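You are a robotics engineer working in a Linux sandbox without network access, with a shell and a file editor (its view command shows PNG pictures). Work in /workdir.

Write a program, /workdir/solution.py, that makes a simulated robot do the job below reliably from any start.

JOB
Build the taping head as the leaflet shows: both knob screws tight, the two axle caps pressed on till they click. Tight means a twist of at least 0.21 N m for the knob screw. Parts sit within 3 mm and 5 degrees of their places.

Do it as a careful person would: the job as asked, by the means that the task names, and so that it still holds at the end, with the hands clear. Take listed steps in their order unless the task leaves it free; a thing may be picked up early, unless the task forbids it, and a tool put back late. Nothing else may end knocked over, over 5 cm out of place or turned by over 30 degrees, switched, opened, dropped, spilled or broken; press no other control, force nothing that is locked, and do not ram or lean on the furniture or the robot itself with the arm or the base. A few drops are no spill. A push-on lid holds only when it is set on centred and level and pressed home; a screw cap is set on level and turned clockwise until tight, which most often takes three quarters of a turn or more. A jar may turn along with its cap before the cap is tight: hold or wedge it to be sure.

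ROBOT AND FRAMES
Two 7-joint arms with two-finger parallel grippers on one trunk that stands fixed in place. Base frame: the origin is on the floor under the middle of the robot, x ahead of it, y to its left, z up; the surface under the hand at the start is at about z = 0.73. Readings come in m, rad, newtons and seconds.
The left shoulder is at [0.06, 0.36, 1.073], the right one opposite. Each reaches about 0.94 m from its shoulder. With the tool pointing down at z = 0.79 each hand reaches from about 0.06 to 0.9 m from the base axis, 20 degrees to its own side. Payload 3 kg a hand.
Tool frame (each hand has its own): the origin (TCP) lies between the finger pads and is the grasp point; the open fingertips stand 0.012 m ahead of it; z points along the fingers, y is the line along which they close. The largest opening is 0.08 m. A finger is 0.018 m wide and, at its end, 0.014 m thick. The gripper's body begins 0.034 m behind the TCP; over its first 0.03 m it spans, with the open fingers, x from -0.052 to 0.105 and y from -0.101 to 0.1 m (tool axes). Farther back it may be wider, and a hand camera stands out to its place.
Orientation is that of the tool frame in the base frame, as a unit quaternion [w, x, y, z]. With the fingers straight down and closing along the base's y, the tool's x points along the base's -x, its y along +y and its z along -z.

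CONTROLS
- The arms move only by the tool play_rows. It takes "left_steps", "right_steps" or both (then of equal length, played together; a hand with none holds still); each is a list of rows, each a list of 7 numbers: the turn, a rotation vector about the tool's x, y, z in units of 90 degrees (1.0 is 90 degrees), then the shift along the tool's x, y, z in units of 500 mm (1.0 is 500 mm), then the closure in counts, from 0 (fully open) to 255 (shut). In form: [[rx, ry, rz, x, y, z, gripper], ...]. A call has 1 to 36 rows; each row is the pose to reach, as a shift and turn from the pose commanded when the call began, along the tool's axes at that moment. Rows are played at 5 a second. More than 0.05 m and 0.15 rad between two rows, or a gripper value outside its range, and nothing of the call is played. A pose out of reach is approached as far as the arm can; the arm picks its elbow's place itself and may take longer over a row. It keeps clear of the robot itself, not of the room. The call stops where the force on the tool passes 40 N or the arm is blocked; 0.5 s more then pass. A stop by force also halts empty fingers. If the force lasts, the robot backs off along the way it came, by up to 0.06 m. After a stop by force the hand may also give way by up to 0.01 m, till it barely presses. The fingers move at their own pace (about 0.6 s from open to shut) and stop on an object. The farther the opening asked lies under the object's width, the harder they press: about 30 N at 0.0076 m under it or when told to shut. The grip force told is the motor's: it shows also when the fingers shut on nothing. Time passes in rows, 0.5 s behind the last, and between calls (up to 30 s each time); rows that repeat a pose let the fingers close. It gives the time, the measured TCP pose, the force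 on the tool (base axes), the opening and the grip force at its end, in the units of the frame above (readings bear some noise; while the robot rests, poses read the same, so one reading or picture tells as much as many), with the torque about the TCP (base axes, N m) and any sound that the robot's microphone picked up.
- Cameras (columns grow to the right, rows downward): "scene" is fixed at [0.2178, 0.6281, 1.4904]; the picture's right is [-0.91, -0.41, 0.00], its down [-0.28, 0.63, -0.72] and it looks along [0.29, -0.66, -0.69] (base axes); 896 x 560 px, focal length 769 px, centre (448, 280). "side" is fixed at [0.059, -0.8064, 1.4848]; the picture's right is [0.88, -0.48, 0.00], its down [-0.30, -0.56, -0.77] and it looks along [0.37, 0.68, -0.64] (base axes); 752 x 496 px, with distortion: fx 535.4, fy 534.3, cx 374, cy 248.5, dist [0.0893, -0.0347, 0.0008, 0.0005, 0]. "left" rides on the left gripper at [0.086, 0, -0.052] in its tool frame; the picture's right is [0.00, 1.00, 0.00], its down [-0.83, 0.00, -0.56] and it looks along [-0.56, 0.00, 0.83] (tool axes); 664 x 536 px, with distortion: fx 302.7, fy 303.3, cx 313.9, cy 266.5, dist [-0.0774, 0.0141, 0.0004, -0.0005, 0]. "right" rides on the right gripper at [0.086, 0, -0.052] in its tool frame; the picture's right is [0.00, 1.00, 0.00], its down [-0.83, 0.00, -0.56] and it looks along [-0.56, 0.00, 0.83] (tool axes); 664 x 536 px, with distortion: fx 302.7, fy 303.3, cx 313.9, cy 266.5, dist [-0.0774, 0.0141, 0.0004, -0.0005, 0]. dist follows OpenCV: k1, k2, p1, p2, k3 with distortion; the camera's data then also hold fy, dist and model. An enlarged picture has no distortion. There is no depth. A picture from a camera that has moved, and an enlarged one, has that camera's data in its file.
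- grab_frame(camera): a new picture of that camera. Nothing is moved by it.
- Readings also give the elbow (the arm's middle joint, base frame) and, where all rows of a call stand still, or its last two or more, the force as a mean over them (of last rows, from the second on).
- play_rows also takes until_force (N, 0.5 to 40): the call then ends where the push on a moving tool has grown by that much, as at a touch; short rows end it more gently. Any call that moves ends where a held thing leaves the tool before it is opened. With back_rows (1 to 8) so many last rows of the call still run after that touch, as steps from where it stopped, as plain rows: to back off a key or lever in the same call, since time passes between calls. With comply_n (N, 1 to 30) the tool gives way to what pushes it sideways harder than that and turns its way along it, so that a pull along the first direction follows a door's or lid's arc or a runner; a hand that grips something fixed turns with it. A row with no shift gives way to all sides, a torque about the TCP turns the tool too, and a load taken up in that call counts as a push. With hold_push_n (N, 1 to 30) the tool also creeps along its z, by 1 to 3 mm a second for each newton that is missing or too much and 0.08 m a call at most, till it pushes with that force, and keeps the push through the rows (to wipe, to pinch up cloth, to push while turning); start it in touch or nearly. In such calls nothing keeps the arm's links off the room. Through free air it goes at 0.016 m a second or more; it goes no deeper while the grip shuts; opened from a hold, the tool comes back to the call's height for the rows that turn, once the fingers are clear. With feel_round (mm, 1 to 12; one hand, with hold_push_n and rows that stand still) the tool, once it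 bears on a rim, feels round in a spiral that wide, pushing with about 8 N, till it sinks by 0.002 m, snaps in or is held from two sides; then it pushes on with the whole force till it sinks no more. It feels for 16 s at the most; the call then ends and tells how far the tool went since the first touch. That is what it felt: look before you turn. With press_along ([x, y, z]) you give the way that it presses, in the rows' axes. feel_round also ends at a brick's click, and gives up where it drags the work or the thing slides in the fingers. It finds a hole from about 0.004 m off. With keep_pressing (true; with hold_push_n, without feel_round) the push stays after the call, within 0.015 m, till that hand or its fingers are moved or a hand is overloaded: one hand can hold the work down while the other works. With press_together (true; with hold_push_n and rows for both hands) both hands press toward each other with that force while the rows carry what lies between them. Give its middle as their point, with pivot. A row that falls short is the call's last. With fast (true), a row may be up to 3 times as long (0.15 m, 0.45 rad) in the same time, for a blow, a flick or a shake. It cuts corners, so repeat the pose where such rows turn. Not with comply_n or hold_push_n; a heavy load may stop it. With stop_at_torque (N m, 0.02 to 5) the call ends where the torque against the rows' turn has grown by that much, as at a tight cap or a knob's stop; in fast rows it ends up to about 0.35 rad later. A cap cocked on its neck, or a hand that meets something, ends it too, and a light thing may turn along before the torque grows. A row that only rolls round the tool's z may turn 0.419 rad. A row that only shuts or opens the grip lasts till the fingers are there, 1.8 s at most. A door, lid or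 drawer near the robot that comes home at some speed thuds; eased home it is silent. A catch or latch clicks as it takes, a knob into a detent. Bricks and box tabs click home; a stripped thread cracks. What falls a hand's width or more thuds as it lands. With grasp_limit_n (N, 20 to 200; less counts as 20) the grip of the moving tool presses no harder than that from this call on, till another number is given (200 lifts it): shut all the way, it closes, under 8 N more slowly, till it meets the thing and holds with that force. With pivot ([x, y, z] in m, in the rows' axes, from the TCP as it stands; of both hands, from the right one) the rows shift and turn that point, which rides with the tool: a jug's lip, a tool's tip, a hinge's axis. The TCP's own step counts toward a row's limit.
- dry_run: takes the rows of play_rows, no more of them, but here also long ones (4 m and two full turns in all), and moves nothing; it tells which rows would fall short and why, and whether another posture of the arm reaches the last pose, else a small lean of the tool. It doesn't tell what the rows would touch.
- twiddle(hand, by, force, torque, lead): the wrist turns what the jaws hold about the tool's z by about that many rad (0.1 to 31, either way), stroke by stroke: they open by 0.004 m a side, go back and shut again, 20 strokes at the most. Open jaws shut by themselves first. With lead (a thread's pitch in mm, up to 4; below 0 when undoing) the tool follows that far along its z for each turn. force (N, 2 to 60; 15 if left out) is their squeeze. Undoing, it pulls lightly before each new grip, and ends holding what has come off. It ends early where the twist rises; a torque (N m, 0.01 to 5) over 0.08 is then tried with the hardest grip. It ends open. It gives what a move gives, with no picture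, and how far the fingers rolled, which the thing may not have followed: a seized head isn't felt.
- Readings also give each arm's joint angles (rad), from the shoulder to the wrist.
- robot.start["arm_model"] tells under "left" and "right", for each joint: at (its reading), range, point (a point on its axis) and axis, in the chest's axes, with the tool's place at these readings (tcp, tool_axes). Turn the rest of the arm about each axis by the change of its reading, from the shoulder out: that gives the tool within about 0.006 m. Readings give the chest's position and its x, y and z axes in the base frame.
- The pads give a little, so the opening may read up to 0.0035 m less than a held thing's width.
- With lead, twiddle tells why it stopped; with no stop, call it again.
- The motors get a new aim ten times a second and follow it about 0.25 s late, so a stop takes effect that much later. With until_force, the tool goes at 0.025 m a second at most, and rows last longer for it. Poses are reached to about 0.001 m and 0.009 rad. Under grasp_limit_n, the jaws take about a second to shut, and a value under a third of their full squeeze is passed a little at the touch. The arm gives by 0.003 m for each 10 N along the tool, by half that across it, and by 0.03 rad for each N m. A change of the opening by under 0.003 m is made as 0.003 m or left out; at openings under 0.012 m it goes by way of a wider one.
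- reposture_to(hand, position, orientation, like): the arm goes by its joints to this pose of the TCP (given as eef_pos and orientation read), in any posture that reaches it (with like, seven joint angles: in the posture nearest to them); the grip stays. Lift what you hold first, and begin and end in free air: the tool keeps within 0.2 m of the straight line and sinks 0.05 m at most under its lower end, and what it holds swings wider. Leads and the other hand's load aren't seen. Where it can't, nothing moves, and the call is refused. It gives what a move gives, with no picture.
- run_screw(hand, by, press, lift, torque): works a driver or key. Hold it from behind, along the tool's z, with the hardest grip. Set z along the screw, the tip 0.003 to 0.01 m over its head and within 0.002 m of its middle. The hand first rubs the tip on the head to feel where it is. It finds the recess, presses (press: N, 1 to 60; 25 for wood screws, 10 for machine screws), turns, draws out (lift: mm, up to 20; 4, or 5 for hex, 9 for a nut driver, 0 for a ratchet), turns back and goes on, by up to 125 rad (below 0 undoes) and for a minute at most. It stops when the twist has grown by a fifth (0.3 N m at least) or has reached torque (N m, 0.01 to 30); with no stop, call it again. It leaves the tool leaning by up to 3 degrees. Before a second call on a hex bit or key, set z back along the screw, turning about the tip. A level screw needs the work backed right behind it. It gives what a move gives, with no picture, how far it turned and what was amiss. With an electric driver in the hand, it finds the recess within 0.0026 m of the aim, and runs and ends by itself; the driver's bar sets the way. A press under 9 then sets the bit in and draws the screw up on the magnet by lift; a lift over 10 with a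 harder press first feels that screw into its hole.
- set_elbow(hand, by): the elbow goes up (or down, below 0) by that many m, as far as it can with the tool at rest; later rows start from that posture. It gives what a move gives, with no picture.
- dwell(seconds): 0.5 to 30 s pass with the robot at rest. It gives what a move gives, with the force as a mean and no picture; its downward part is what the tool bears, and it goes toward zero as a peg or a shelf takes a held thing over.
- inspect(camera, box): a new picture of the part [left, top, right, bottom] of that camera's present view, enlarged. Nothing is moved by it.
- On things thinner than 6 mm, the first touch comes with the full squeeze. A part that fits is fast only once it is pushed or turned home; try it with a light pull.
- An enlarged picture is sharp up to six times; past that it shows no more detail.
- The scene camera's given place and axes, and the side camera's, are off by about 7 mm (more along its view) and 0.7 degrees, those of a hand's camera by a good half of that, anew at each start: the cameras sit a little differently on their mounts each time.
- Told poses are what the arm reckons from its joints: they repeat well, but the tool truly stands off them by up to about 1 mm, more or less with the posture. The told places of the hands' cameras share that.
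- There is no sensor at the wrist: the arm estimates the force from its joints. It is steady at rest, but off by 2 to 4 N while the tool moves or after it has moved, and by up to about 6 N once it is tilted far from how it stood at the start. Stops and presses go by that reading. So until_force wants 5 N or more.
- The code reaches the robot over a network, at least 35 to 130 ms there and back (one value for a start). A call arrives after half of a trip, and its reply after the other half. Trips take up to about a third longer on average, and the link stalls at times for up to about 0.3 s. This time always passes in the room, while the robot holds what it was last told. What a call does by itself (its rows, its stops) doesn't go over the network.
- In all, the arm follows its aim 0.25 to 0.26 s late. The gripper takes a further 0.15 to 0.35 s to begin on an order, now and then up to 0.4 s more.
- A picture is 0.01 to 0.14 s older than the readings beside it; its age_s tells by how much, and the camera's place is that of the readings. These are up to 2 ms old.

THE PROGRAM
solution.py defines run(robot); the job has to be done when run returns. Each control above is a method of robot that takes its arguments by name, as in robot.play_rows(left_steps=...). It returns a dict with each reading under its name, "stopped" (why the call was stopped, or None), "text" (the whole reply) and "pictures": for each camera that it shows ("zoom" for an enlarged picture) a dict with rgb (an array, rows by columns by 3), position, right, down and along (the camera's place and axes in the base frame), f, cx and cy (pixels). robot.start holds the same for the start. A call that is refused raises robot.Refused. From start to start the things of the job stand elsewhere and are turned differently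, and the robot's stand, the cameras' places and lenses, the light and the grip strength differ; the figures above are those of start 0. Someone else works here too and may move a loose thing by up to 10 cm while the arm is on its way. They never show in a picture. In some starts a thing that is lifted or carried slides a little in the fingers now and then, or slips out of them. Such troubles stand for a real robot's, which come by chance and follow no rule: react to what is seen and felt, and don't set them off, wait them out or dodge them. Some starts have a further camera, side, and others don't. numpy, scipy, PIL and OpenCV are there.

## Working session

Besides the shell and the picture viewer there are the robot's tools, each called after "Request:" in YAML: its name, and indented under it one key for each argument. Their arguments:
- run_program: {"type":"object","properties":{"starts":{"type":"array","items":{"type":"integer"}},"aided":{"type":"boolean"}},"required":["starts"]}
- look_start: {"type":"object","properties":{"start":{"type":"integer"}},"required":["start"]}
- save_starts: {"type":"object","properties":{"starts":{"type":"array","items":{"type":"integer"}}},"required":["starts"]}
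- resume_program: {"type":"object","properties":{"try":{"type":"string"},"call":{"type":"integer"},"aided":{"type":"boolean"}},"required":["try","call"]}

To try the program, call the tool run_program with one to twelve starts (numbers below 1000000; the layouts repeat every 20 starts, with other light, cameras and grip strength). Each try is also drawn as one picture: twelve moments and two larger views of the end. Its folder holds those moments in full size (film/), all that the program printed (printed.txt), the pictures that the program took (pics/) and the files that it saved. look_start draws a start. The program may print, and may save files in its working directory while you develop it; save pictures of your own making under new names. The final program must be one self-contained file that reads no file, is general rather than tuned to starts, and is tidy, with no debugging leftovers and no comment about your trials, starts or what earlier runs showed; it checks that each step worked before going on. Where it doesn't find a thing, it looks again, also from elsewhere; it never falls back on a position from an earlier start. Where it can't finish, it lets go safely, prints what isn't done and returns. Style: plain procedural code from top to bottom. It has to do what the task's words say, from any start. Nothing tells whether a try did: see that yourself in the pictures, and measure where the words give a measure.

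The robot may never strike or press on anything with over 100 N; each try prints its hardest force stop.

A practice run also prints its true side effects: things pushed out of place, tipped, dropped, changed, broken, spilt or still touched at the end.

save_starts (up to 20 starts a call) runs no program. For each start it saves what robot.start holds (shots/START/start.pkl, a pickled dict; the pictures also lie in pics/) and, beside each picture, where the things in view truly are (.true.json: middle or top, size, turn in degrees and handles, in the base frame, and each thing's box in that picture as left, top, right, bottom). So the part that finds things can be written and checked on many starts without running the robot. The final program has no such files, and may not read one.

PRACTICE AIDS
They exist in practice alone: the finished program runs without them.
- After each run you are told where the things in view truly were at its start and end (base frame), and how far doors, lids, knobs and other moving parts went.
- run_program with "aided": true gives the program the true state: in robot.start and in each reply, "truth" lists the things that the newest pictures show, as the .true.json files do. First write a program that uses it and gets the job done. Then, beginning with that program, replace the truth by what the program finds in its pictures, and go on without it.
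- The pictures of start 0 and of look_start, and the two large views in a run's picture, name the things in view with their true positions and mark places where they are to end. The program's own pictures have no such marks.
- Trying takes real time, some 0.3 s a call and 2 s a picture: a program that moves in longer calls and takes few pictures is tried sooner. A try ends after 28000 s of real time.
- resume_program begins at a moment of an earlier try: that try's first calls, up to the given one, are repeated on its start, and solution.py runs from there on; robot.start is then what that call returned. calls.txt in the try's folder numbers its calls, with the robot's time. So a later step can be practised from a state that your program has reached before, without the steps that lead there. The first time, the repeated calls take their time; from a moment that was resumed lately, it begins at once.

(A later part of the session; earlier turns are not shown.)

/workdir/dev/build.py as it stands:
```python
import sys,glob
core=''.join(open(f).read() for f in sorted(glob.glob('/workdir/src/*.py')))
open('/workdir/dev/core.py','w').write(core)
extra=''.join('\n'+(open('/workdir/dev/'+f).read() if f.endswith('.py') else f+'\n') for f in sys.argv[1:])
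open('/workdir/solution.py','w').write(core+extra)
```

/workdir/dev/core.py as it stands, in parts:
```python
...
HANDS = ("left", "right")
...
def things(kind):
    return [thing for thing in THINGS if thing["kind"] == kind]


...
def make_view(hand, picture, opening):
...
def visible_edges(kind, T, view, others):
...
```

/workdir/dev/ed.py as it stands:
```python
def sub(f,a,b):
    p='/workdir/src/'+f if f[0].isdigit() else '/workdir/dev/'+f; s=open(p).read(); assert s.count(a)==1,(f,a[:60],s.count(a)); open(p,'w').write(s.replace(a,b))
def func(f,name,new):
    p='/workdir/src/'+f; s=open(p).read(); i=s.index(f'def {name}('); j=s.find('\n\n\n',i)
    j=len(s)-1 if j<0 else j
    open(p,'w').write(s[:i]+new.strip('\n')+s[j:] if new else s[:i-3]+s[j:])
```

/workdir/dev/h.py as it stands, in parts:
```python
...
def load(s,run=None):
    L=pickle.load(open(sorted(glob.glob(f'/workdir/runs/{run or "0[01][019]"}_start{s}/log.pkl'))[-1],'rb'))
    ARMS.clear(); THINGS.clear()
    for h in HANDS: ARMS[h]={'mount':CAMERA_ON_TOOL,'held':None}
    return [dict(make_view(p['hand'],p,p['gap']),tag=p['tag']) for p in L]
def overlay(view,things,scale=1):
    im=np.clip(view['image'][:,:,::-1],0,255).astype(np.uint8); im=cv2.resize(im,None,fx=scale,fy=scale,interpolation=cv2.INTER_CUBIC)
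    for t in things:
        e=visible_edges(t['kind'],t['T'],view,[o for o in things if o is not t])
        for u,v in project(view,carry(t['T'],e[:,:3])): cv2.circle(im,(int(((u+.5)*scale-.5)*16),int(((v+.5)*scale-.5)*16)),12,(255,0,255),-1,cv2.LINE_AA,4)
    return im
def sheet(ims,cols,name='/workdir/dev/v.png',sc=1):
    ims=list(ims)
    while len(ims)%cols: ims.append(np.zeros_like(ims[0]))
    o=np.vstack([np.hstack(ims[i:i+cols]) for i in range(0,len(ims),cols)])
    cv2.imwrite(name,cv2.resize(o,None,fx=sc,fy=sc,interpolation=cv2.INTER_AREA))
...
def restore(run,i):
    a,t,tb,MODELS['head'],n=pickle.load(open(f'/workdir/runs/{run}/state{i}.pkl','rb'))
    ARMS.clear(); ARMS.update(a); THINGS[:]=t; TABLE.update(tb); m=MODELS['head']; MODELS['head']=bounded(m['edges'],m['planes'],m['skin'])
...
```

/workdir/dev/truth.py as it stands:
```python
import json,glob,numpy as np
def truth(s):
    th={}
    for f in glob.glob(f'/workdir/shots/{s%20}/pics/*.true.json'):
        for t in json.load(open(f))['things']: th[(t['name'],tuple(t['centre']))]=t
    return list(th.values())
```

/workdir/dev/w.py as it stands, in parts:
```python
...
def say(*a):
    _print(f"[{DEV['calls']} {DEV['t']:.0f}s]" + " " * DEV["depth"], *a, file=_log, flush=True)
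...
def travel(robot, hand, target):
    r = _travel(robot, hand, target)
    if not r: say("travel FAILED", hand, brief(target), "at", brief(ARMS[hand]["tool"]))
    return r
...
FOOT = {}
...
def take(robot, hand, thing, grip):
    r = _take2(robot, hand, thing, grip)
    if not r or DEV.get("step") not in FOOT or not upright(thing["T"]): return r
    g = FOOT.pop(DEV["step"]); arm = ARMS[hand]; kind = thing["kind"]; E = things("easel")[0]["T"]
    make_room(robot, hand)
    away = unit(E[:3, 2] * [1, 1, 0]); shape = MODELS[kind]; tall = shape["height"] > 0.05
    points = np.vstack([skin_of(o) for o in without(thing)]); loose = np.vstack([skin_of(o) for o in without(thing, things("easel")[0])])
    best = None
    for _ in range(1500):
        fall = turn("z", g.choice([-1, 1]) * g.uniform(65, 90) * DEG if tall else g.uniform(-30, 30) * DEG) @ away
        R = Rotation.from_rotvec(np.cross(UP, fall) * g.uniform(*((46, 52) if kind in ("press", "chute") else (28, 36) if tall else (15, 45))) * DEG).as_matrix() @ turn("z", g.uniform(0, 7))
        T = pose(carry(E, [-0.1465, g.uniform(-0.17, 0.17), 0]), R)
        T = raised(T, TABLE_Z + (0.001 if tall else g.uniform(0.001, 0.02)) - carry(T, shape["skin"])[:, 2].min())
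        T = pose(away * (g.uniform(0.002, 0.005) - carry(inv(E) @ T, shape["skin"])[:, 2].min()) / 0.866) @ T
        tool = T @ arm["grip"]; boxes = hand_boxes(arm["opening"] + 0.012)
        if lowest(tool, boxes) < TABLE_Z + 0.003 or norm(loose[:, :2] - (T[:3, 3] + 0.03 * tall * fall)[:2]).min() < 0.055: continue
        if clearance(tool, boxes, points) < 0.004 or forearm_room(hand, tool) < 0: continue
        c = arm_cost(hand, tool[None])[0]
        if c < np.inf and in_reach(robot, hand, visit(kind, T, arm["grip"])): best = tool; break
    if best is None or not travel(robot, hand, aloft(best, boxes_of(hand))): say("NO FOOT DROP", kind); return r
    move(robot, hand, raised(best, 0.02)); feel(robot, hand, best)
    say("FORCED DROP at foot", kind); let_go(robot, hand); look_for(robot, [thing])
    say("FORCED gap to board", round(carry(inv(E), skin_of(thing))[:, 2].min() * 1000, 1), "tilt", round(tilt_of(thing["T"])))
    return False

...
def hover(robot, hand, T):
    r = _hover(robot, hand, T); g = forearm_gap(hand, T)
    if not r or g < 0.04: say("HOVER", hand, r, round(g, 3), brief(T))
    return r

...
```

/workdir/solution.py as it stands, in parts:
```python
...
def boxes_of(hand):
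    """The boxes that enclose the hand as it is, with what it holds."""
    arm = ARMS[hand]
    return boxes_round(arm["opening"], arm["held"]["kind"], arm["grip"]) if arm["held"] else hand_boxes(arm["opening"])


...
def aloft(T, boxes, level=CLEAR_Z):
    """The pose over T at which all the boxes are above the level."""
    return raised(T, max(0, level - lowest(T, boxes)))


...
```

View /workdir/dev/v.png

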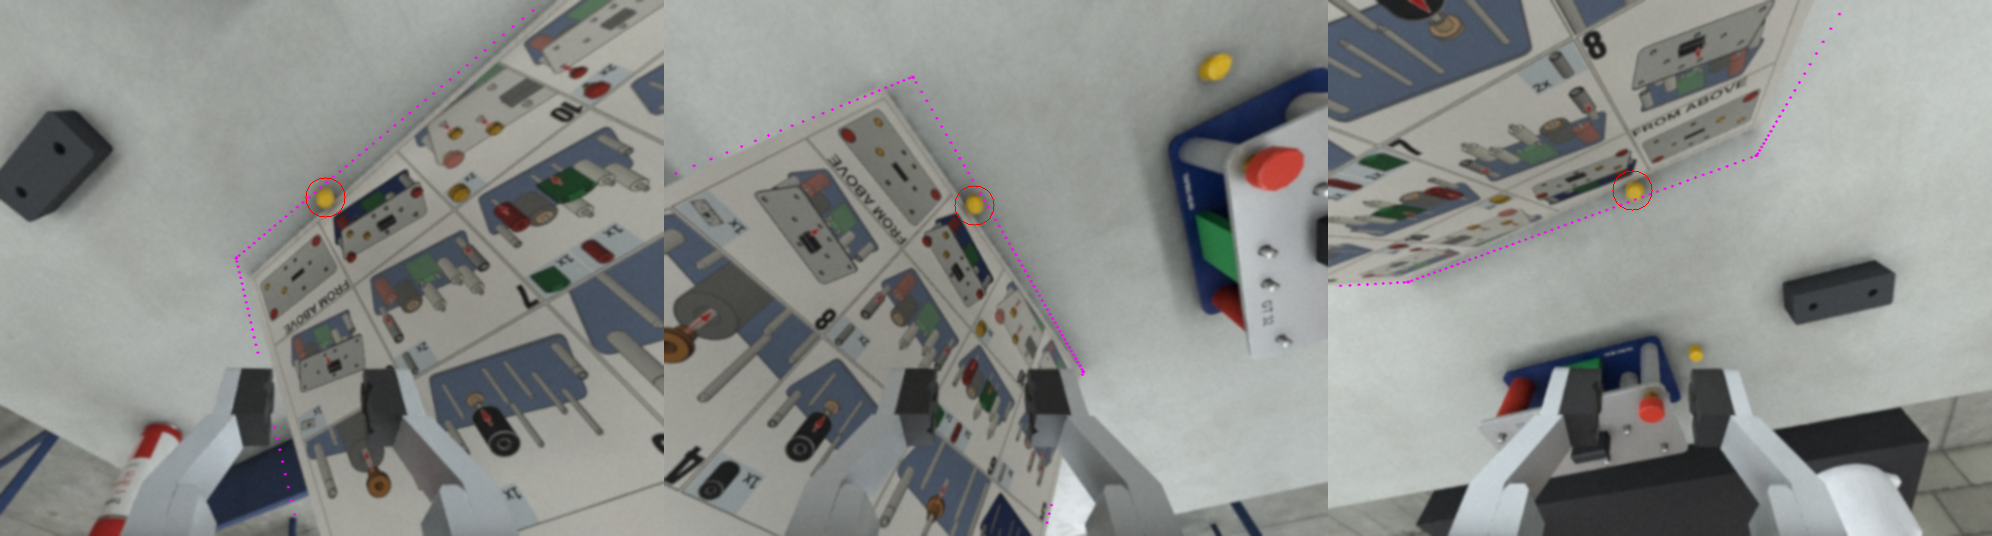

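```bash
cd /workdir/dev; sed -n '/^def visible_edges/,$p' ../src/20_vision.py; ls ../runs/042_start161/pics | grep -E "left|right" | grep png | sort -n | head -10
```

```text
def visible_edges(kind, T, view, others):
    shape = MODELS[kind]
    edges = shape["edges"]
    eye = carry(inv(T), camera(view)[:3, 3])
    rays = eye - edges[:, :3]
    front_a, front_b = (edges[:, 6:9] * rays).sum(1) > 0, (edges[:, 9:12] * rays).sum(1) > 0
    keep = (front_a != front_b) | (front_a & front_b & (edges[:, 12] != SMOOTH))
    edges, rays = edges[keep], unit(rays[keep])
    lifted = edges[:, :3] + 0.004 * rays * (edges[:, 12:] == BORE)
    keep = ~behind(lifted, eye, shape["planes"])
    keep[keep] = ~covered(carry(T, lifted[keep]), view, others)
    return edges[keep]


def find_edges(view, points, directions, reach):
    """Searches the picture across model edges.

    Gives, for each point, the direction in space across its edge, how far that
    way the picture's edge lies, its strength, and the size of a pixel there.
    """
    C = camera(view)
    uv = project(view, points)
    along = unit(project(view, points + 1e-4 * directions) - uv)
    across = along[:, ::-1] * [1, -1]
    normal = unit(np.cross(points - C[:3, 3], directions))
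    gain = ((project(view, points + 1e-4 * normal) - uv) * across).sum(1) / 1e-4
    span = max(1.5, reach * np.median(np.abs(gain)))
    steps = np.arange(-np.ceil(1.5 * span) - 1, np.ceil(1.5 * span) + 1.1, 0.5)
    line = uv[:, None] + steps[None, :, None] * across[:, None]
    profile = sum(cv2.remap(view["image"], (line + k * along[:, None]).astype(np.float32), None,
                            cv2.INTER_LINEAR, borderMode=cv2.BORDER_REPLICATE) for k in (-1.5, 0, 1.5)) / 3
    slope = norm(profile[:, 2:] - profile[:, :-2])
    before, here, after, steps = slope[:, :-2], slope[:, 1:-1], slope[:, 2:], steps[2:-2]
    peaks = (here >= after) & (here > before) & (here > view["faint"])
    merit = peaks * np.sqrt(here) * np.exp(-0.5 * (steps / span) ** 2)
    best = np.arange(len(points)), merit.argmax(1)
    bend = np.minimum(before[best] - 2 * here[best] + after[best], -1e-6)
    shift = steps[best[1]] + 0.5 * np.clip(0.5 * (before[best] - after[best]) / bend, -1, 1)
    return normal, shift / gain, here[best] * peaks[best] / view["faint"], 1 / np.abs(gain)


def measure(T, edges, views, reach):
    """find_edges over several views, with the points in front."""
    found = []
    for view, e in zip(views, edges):
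        if len(e):
            points = carry(T, e[:, :3])
            found.append((points, *find_edges(view, points, e[:, 3:6] @ T[:3, :3].T, reach)))
    return [np.concatenate(column) for column in zip(*found)]


def support(kind, T, views, others=()):
    """Share of the model's visible edge points that the pictures show; a few points count for little."""
    edges = [visible_edges(kind, T, view, others) for view in views]
    count = sum(len(e) for e in edges)
    if not count:
        return 0.0
    _, _, offset, strength, pixel = measure(T, edges, views, 0.4 * MM)
    return np.sum((strength > 0) & (np.abs(offset) < np.maximum(0.5 * MM, 0.9 * pixel))) / max(count, 35)


def fit(kind, start, views, freedom, reach, others=(), axes=np.eye(3)):
    """Pose that lays the model's edges on the pictures', and its support.

    freedom: how far the pose may stray from the start, along and about the
    axes, in mm and degrees. reach: how far off the edges are first sought, in mm.
    """
    freedom = np.asarray(freedom, float) * np.repeat([MM, DEG], 3)
    pivot = pose(carry(start, MODELS[kind]["middle"]), axes)
    x, T = np.zeros(6), start
    for reach in np.geomspace(reach, 0.5, int(2.5 * np.log(reach / 0.5)) + 2) * MM:
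        edges = [visible_edges(kind, T, view, others) for view in views]
        if sum(len(e) for e in edges) < 8:
            return T, 0.0
        points, normal, offset, strength, pixel = measure(T, edges, views, reach)
        arms = points - carry(T, MODELS[kind]["middle"])
        J = np.c_[normal @ axes, np.cross(arms, normal) @ axes] * freedom
        sigma = np.maximum(0.5 * pixel, max(0.12 * MM, 0.4 * reach))
        step = np.zeros(6)
        for _ in range(6):
            weight = np.minimum(strength / 4, 1) / (sigma ** 2 + (offset - J @ step) ** 2) / 4
            step = np.linalg.solve(J.T @ (J * weight[:, None]) + np.eye(6), J.T @ (weight * offset) - x)
        x = x + step
        T = pivot @ twist(x * freedom) @ inv(pivot) @ start
    return T, support(kind, T, views, others)


def clearest(fits):
    return max(fits, key=lambda result: result[1])
000_left.png
000_right.png
006_left.png
009_left.png
013_left.png
016_left.png
022_right.png
026_right.png
029_right.png
033_right.png
```

```bash
cd /workdir/dev; cat > t65.py <<'EOF'
from h import *
def survey_views(run):
    fs=sorted([f for f in glob.glob(f'/workdir/runs/{run}/pics/*.png') if os.path.basename(f)[:-4].split('_')[1] in HANDS],key=lambda f:int(os.path.basename(f).split('_')[0]))
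    fs=[f for f in fs if 0<int(os.path.basename(f).split('_')[0])<=36][:8]
    out=[]
    for f in fs:
        p=json.load(open(f[:-4]+'.json')); p['rgb']=cv2.imread(f)[:,:,::-1]
        out.append(make_view(os.path.basename(f)[:-4].split('_')[1],p,0.08))
    return out
if __name__=='__main__':
  ims=[]
  for run in ('042_start161','042_start175'):
    restore(run,0); E=things('easel')[0]; V=survey_views(run)
    n=[len(visible_edges('easel',E['T'],v,[])) for v in V]; print(n)
    for k in np.argsort(n)[::-1][:3]: ims.append(overlay(V[k],[E],1))
  sheet(ims,3)
EOF
python t65.py
```

```text
[25, 91, 99, 67, 76, 79, 101, 60]
[36, 91, 138, 83, 49, 104, 147, 77]
```

View /workdir/dev/v.png

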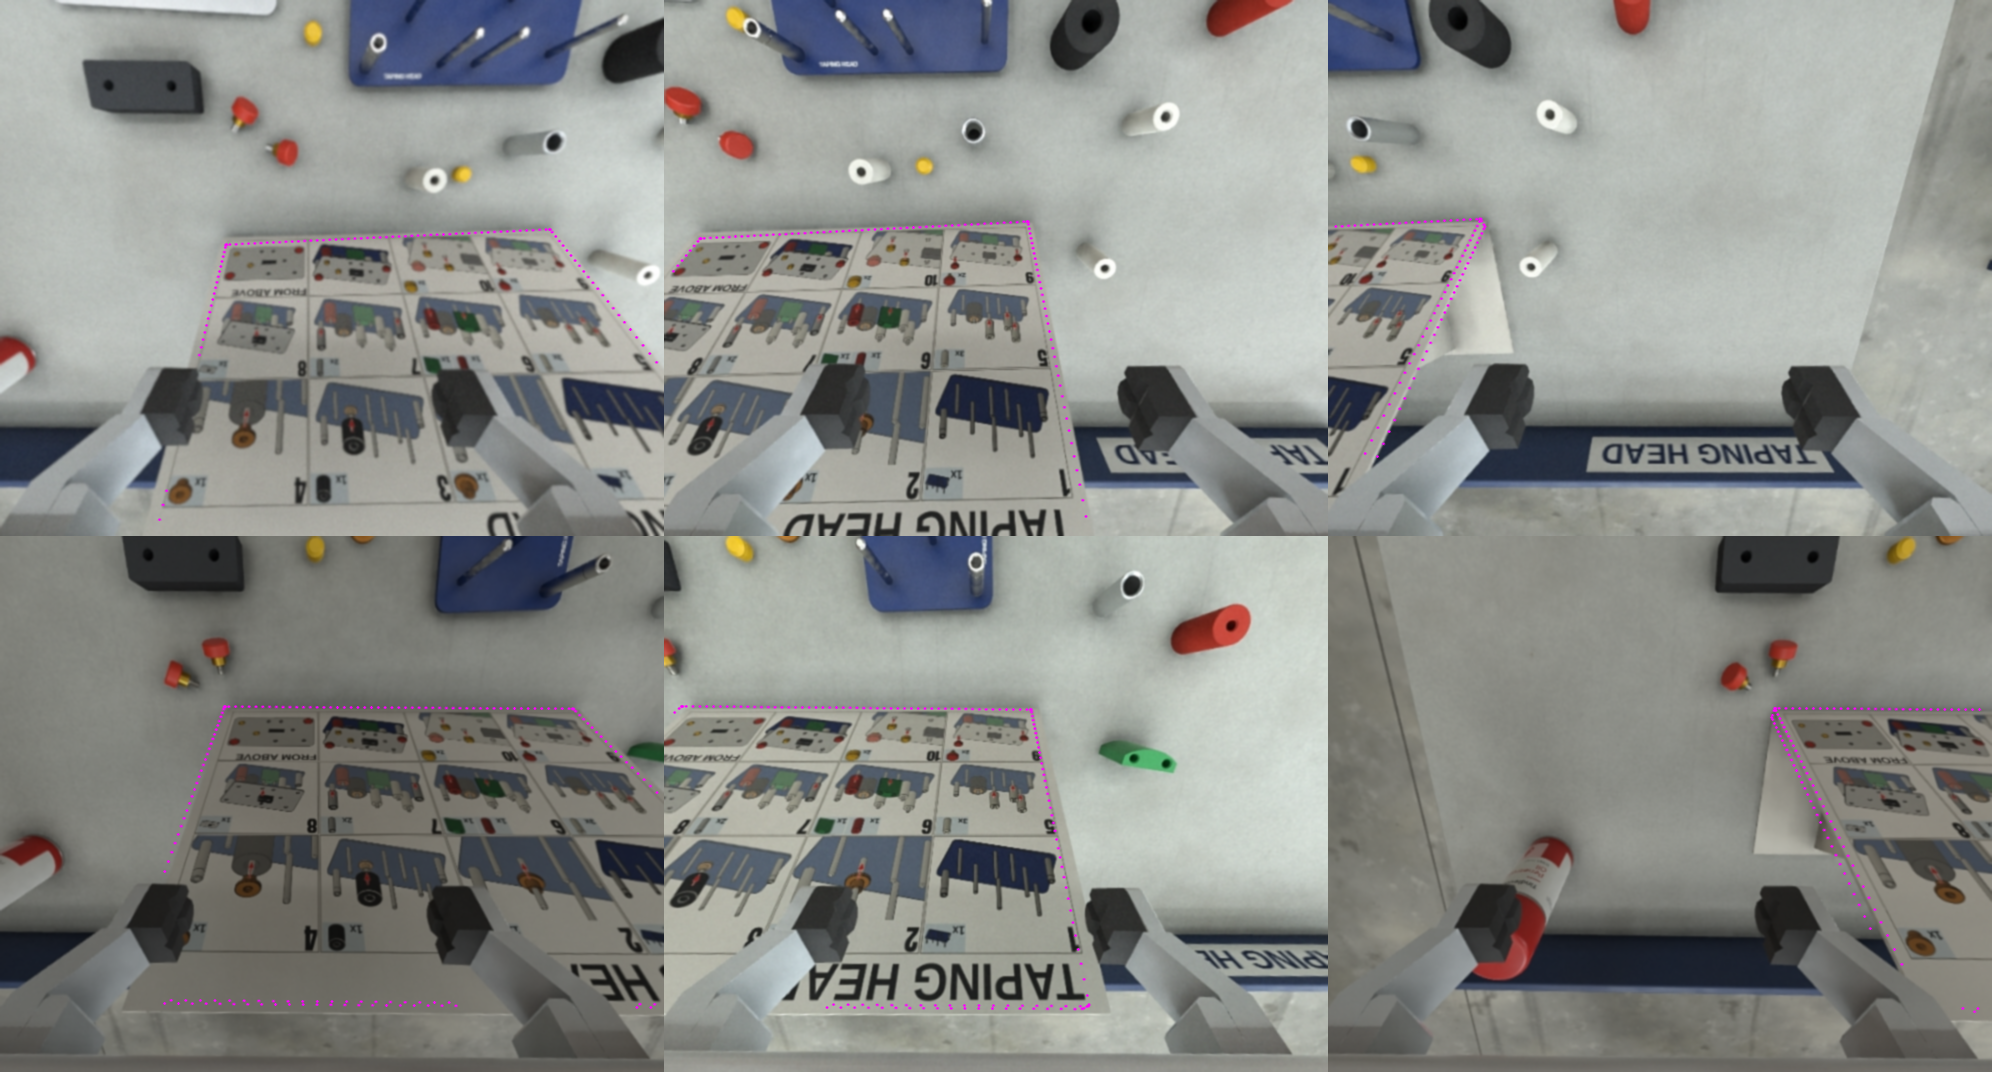

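```bash
cd /workdir/dev; cat > t66.py <<'EOF'
from h import *
from t65 import survey_views
for st in (0,3,6,9,12,99):
    restore('042_start161',st); E=things('easel')[0]; print(st,E['T'][:3,3],E['T'][:3,2])
EOF
python t66.py; grep -E "FORCED|rake|LEANT|hold_push" ../runs/042_start161/log.txt | cut -c1-200
```

```text
0 [ 0.749 -0.065  0.862] [-0.865 -0.055  0.499]
3 [ 0.749 -0.065  0.862] [-0.865 -0.055  0.499]
6 [ 0.749 -0.065  0.862] [-0.865 -0.055  0.499]
9 [ 0.749 -0.065  0.862] [-0.865 -0.055  0.499]
12 [ 0.749 -0.065  0.862] [-0.865 -0.055  0.499]
99 [ 0.752 -0.064  0.86 ] [-0.865 -0.055  0.499]
[217 314s] FORCED DROP at foot guide
[235 348s] FORCED gap to board 88.8 tilt 90
[392 572s] FORCED DROP at foot guide
[406 597s] FORCED gap to board 6.1 tilt 90
[770 1245s] FORCED DROP at foot screw
[785 1278s] FORCED gap to board -4.4 tilt 66
[785 1278s]  > rake  screw@[ 0.671 -0.188  0.74 ]
[792 1292s]   play_rows {'hold_push_n': 8, 'press_along': [0.1712905074266051, 0.0028950188165431834, 0.9852163117466068]} |  | F [0.6, -0.6, 0.0] M [0.11, -0.03, 0.04] gap 0.0 z 0.7663
[805 1315s]  < rake = True cpu1.8
[925 1623s] FOREARM right 0.04 LEANT [ 0.6826 -0.1552  0.7723]y27t36.9
[925 1623s] FORCED DROP at foot cap
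[926 1625s] FOREARM right 0.04 LEANT [ 0.683  -0.1554  0.7724]y27t36.9
[927 1628s] FOREARM right 0.13 LEANT [ 0.6833 -0.1554  0.8886]y27t36.9
```

```bash
cd /workdir/dev; python - <<'EOF'
from ed import *
sub('w.py','not travel(robot, hand, aloft(best, boxes_of(hand))): say("NO FOOT','not hover(robot, hand, best): say("NO FOOT')
EOF
tail -3 ../runs/042_start161/solution.py; tail -25 w.py | head -30
```

```text
            say("TOPPLED", kind, tilt, "->", round(tilt_of(thing["T"])))

MAX_CALLS=2400; TOPPLE=[("chute",0,(70,))]; EXTRA=0; FOOT_DROPS=4
    return r

TOPPLE = []
EXTRA = 2
_fe5 = fetch_early
def fetch_early(robot):
    _fe5(robot)
    if not TOPPLE or DEV.get("step") is not None: return
    g = np.random.default_rng(int(robot.start["pictures"]["left"]["rgb"].sum()) % 100000)
    extra = [("press", 0, (70,)), ("cap", 0, (70, 160)), ("upper bush", 0, (62, 135)), ("wiper", 0, (70,)), ("lower bush", 0, (70, 118.5)), ("chute", 0, (70,))]
    DEV["step"] = -1
    for kind, k, tilts in TOPPLE + [extra[i] for i in g.choice(len(extra), EXTRA, replace=False)]:
        thing = things(kind)[k]
        for tilt in tilts:
            for attempt in range(3):
                places = [raised(T, 0.005) for T in free_places(thing, tilt)]
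                plan = choose(robot, [thing], places); direct = bool(plan)
                if not plan:
                    places = free_places(thing, as_it_rests(thing)); plan = choose(robot, [thing], places)
                if plan and take(robot, plan[1], thing, inv(thing["T"]) @ plan[2]):
                    place = put(robot, plan[1], None, places)
                    if place is None and holds(plan[1]): set_aside(robot, plan[1])
                    else: leave(robot, plan[1], place)
                    if direct: break
            say("TOPPLED", kind, tilt, "->", round(tilt_of(thing["T"])))
```

```bash
cd /workdir/dev; python build.py w.py 'MAX_CALLS=2400; TOPPLE=[("chute",0,(70,))]; EXTRA=0; FOOT_DROPS=4'; python -c "import ast;ast.parse(open('/workdir/solution.py').read())"
```

```text
(no output)
```

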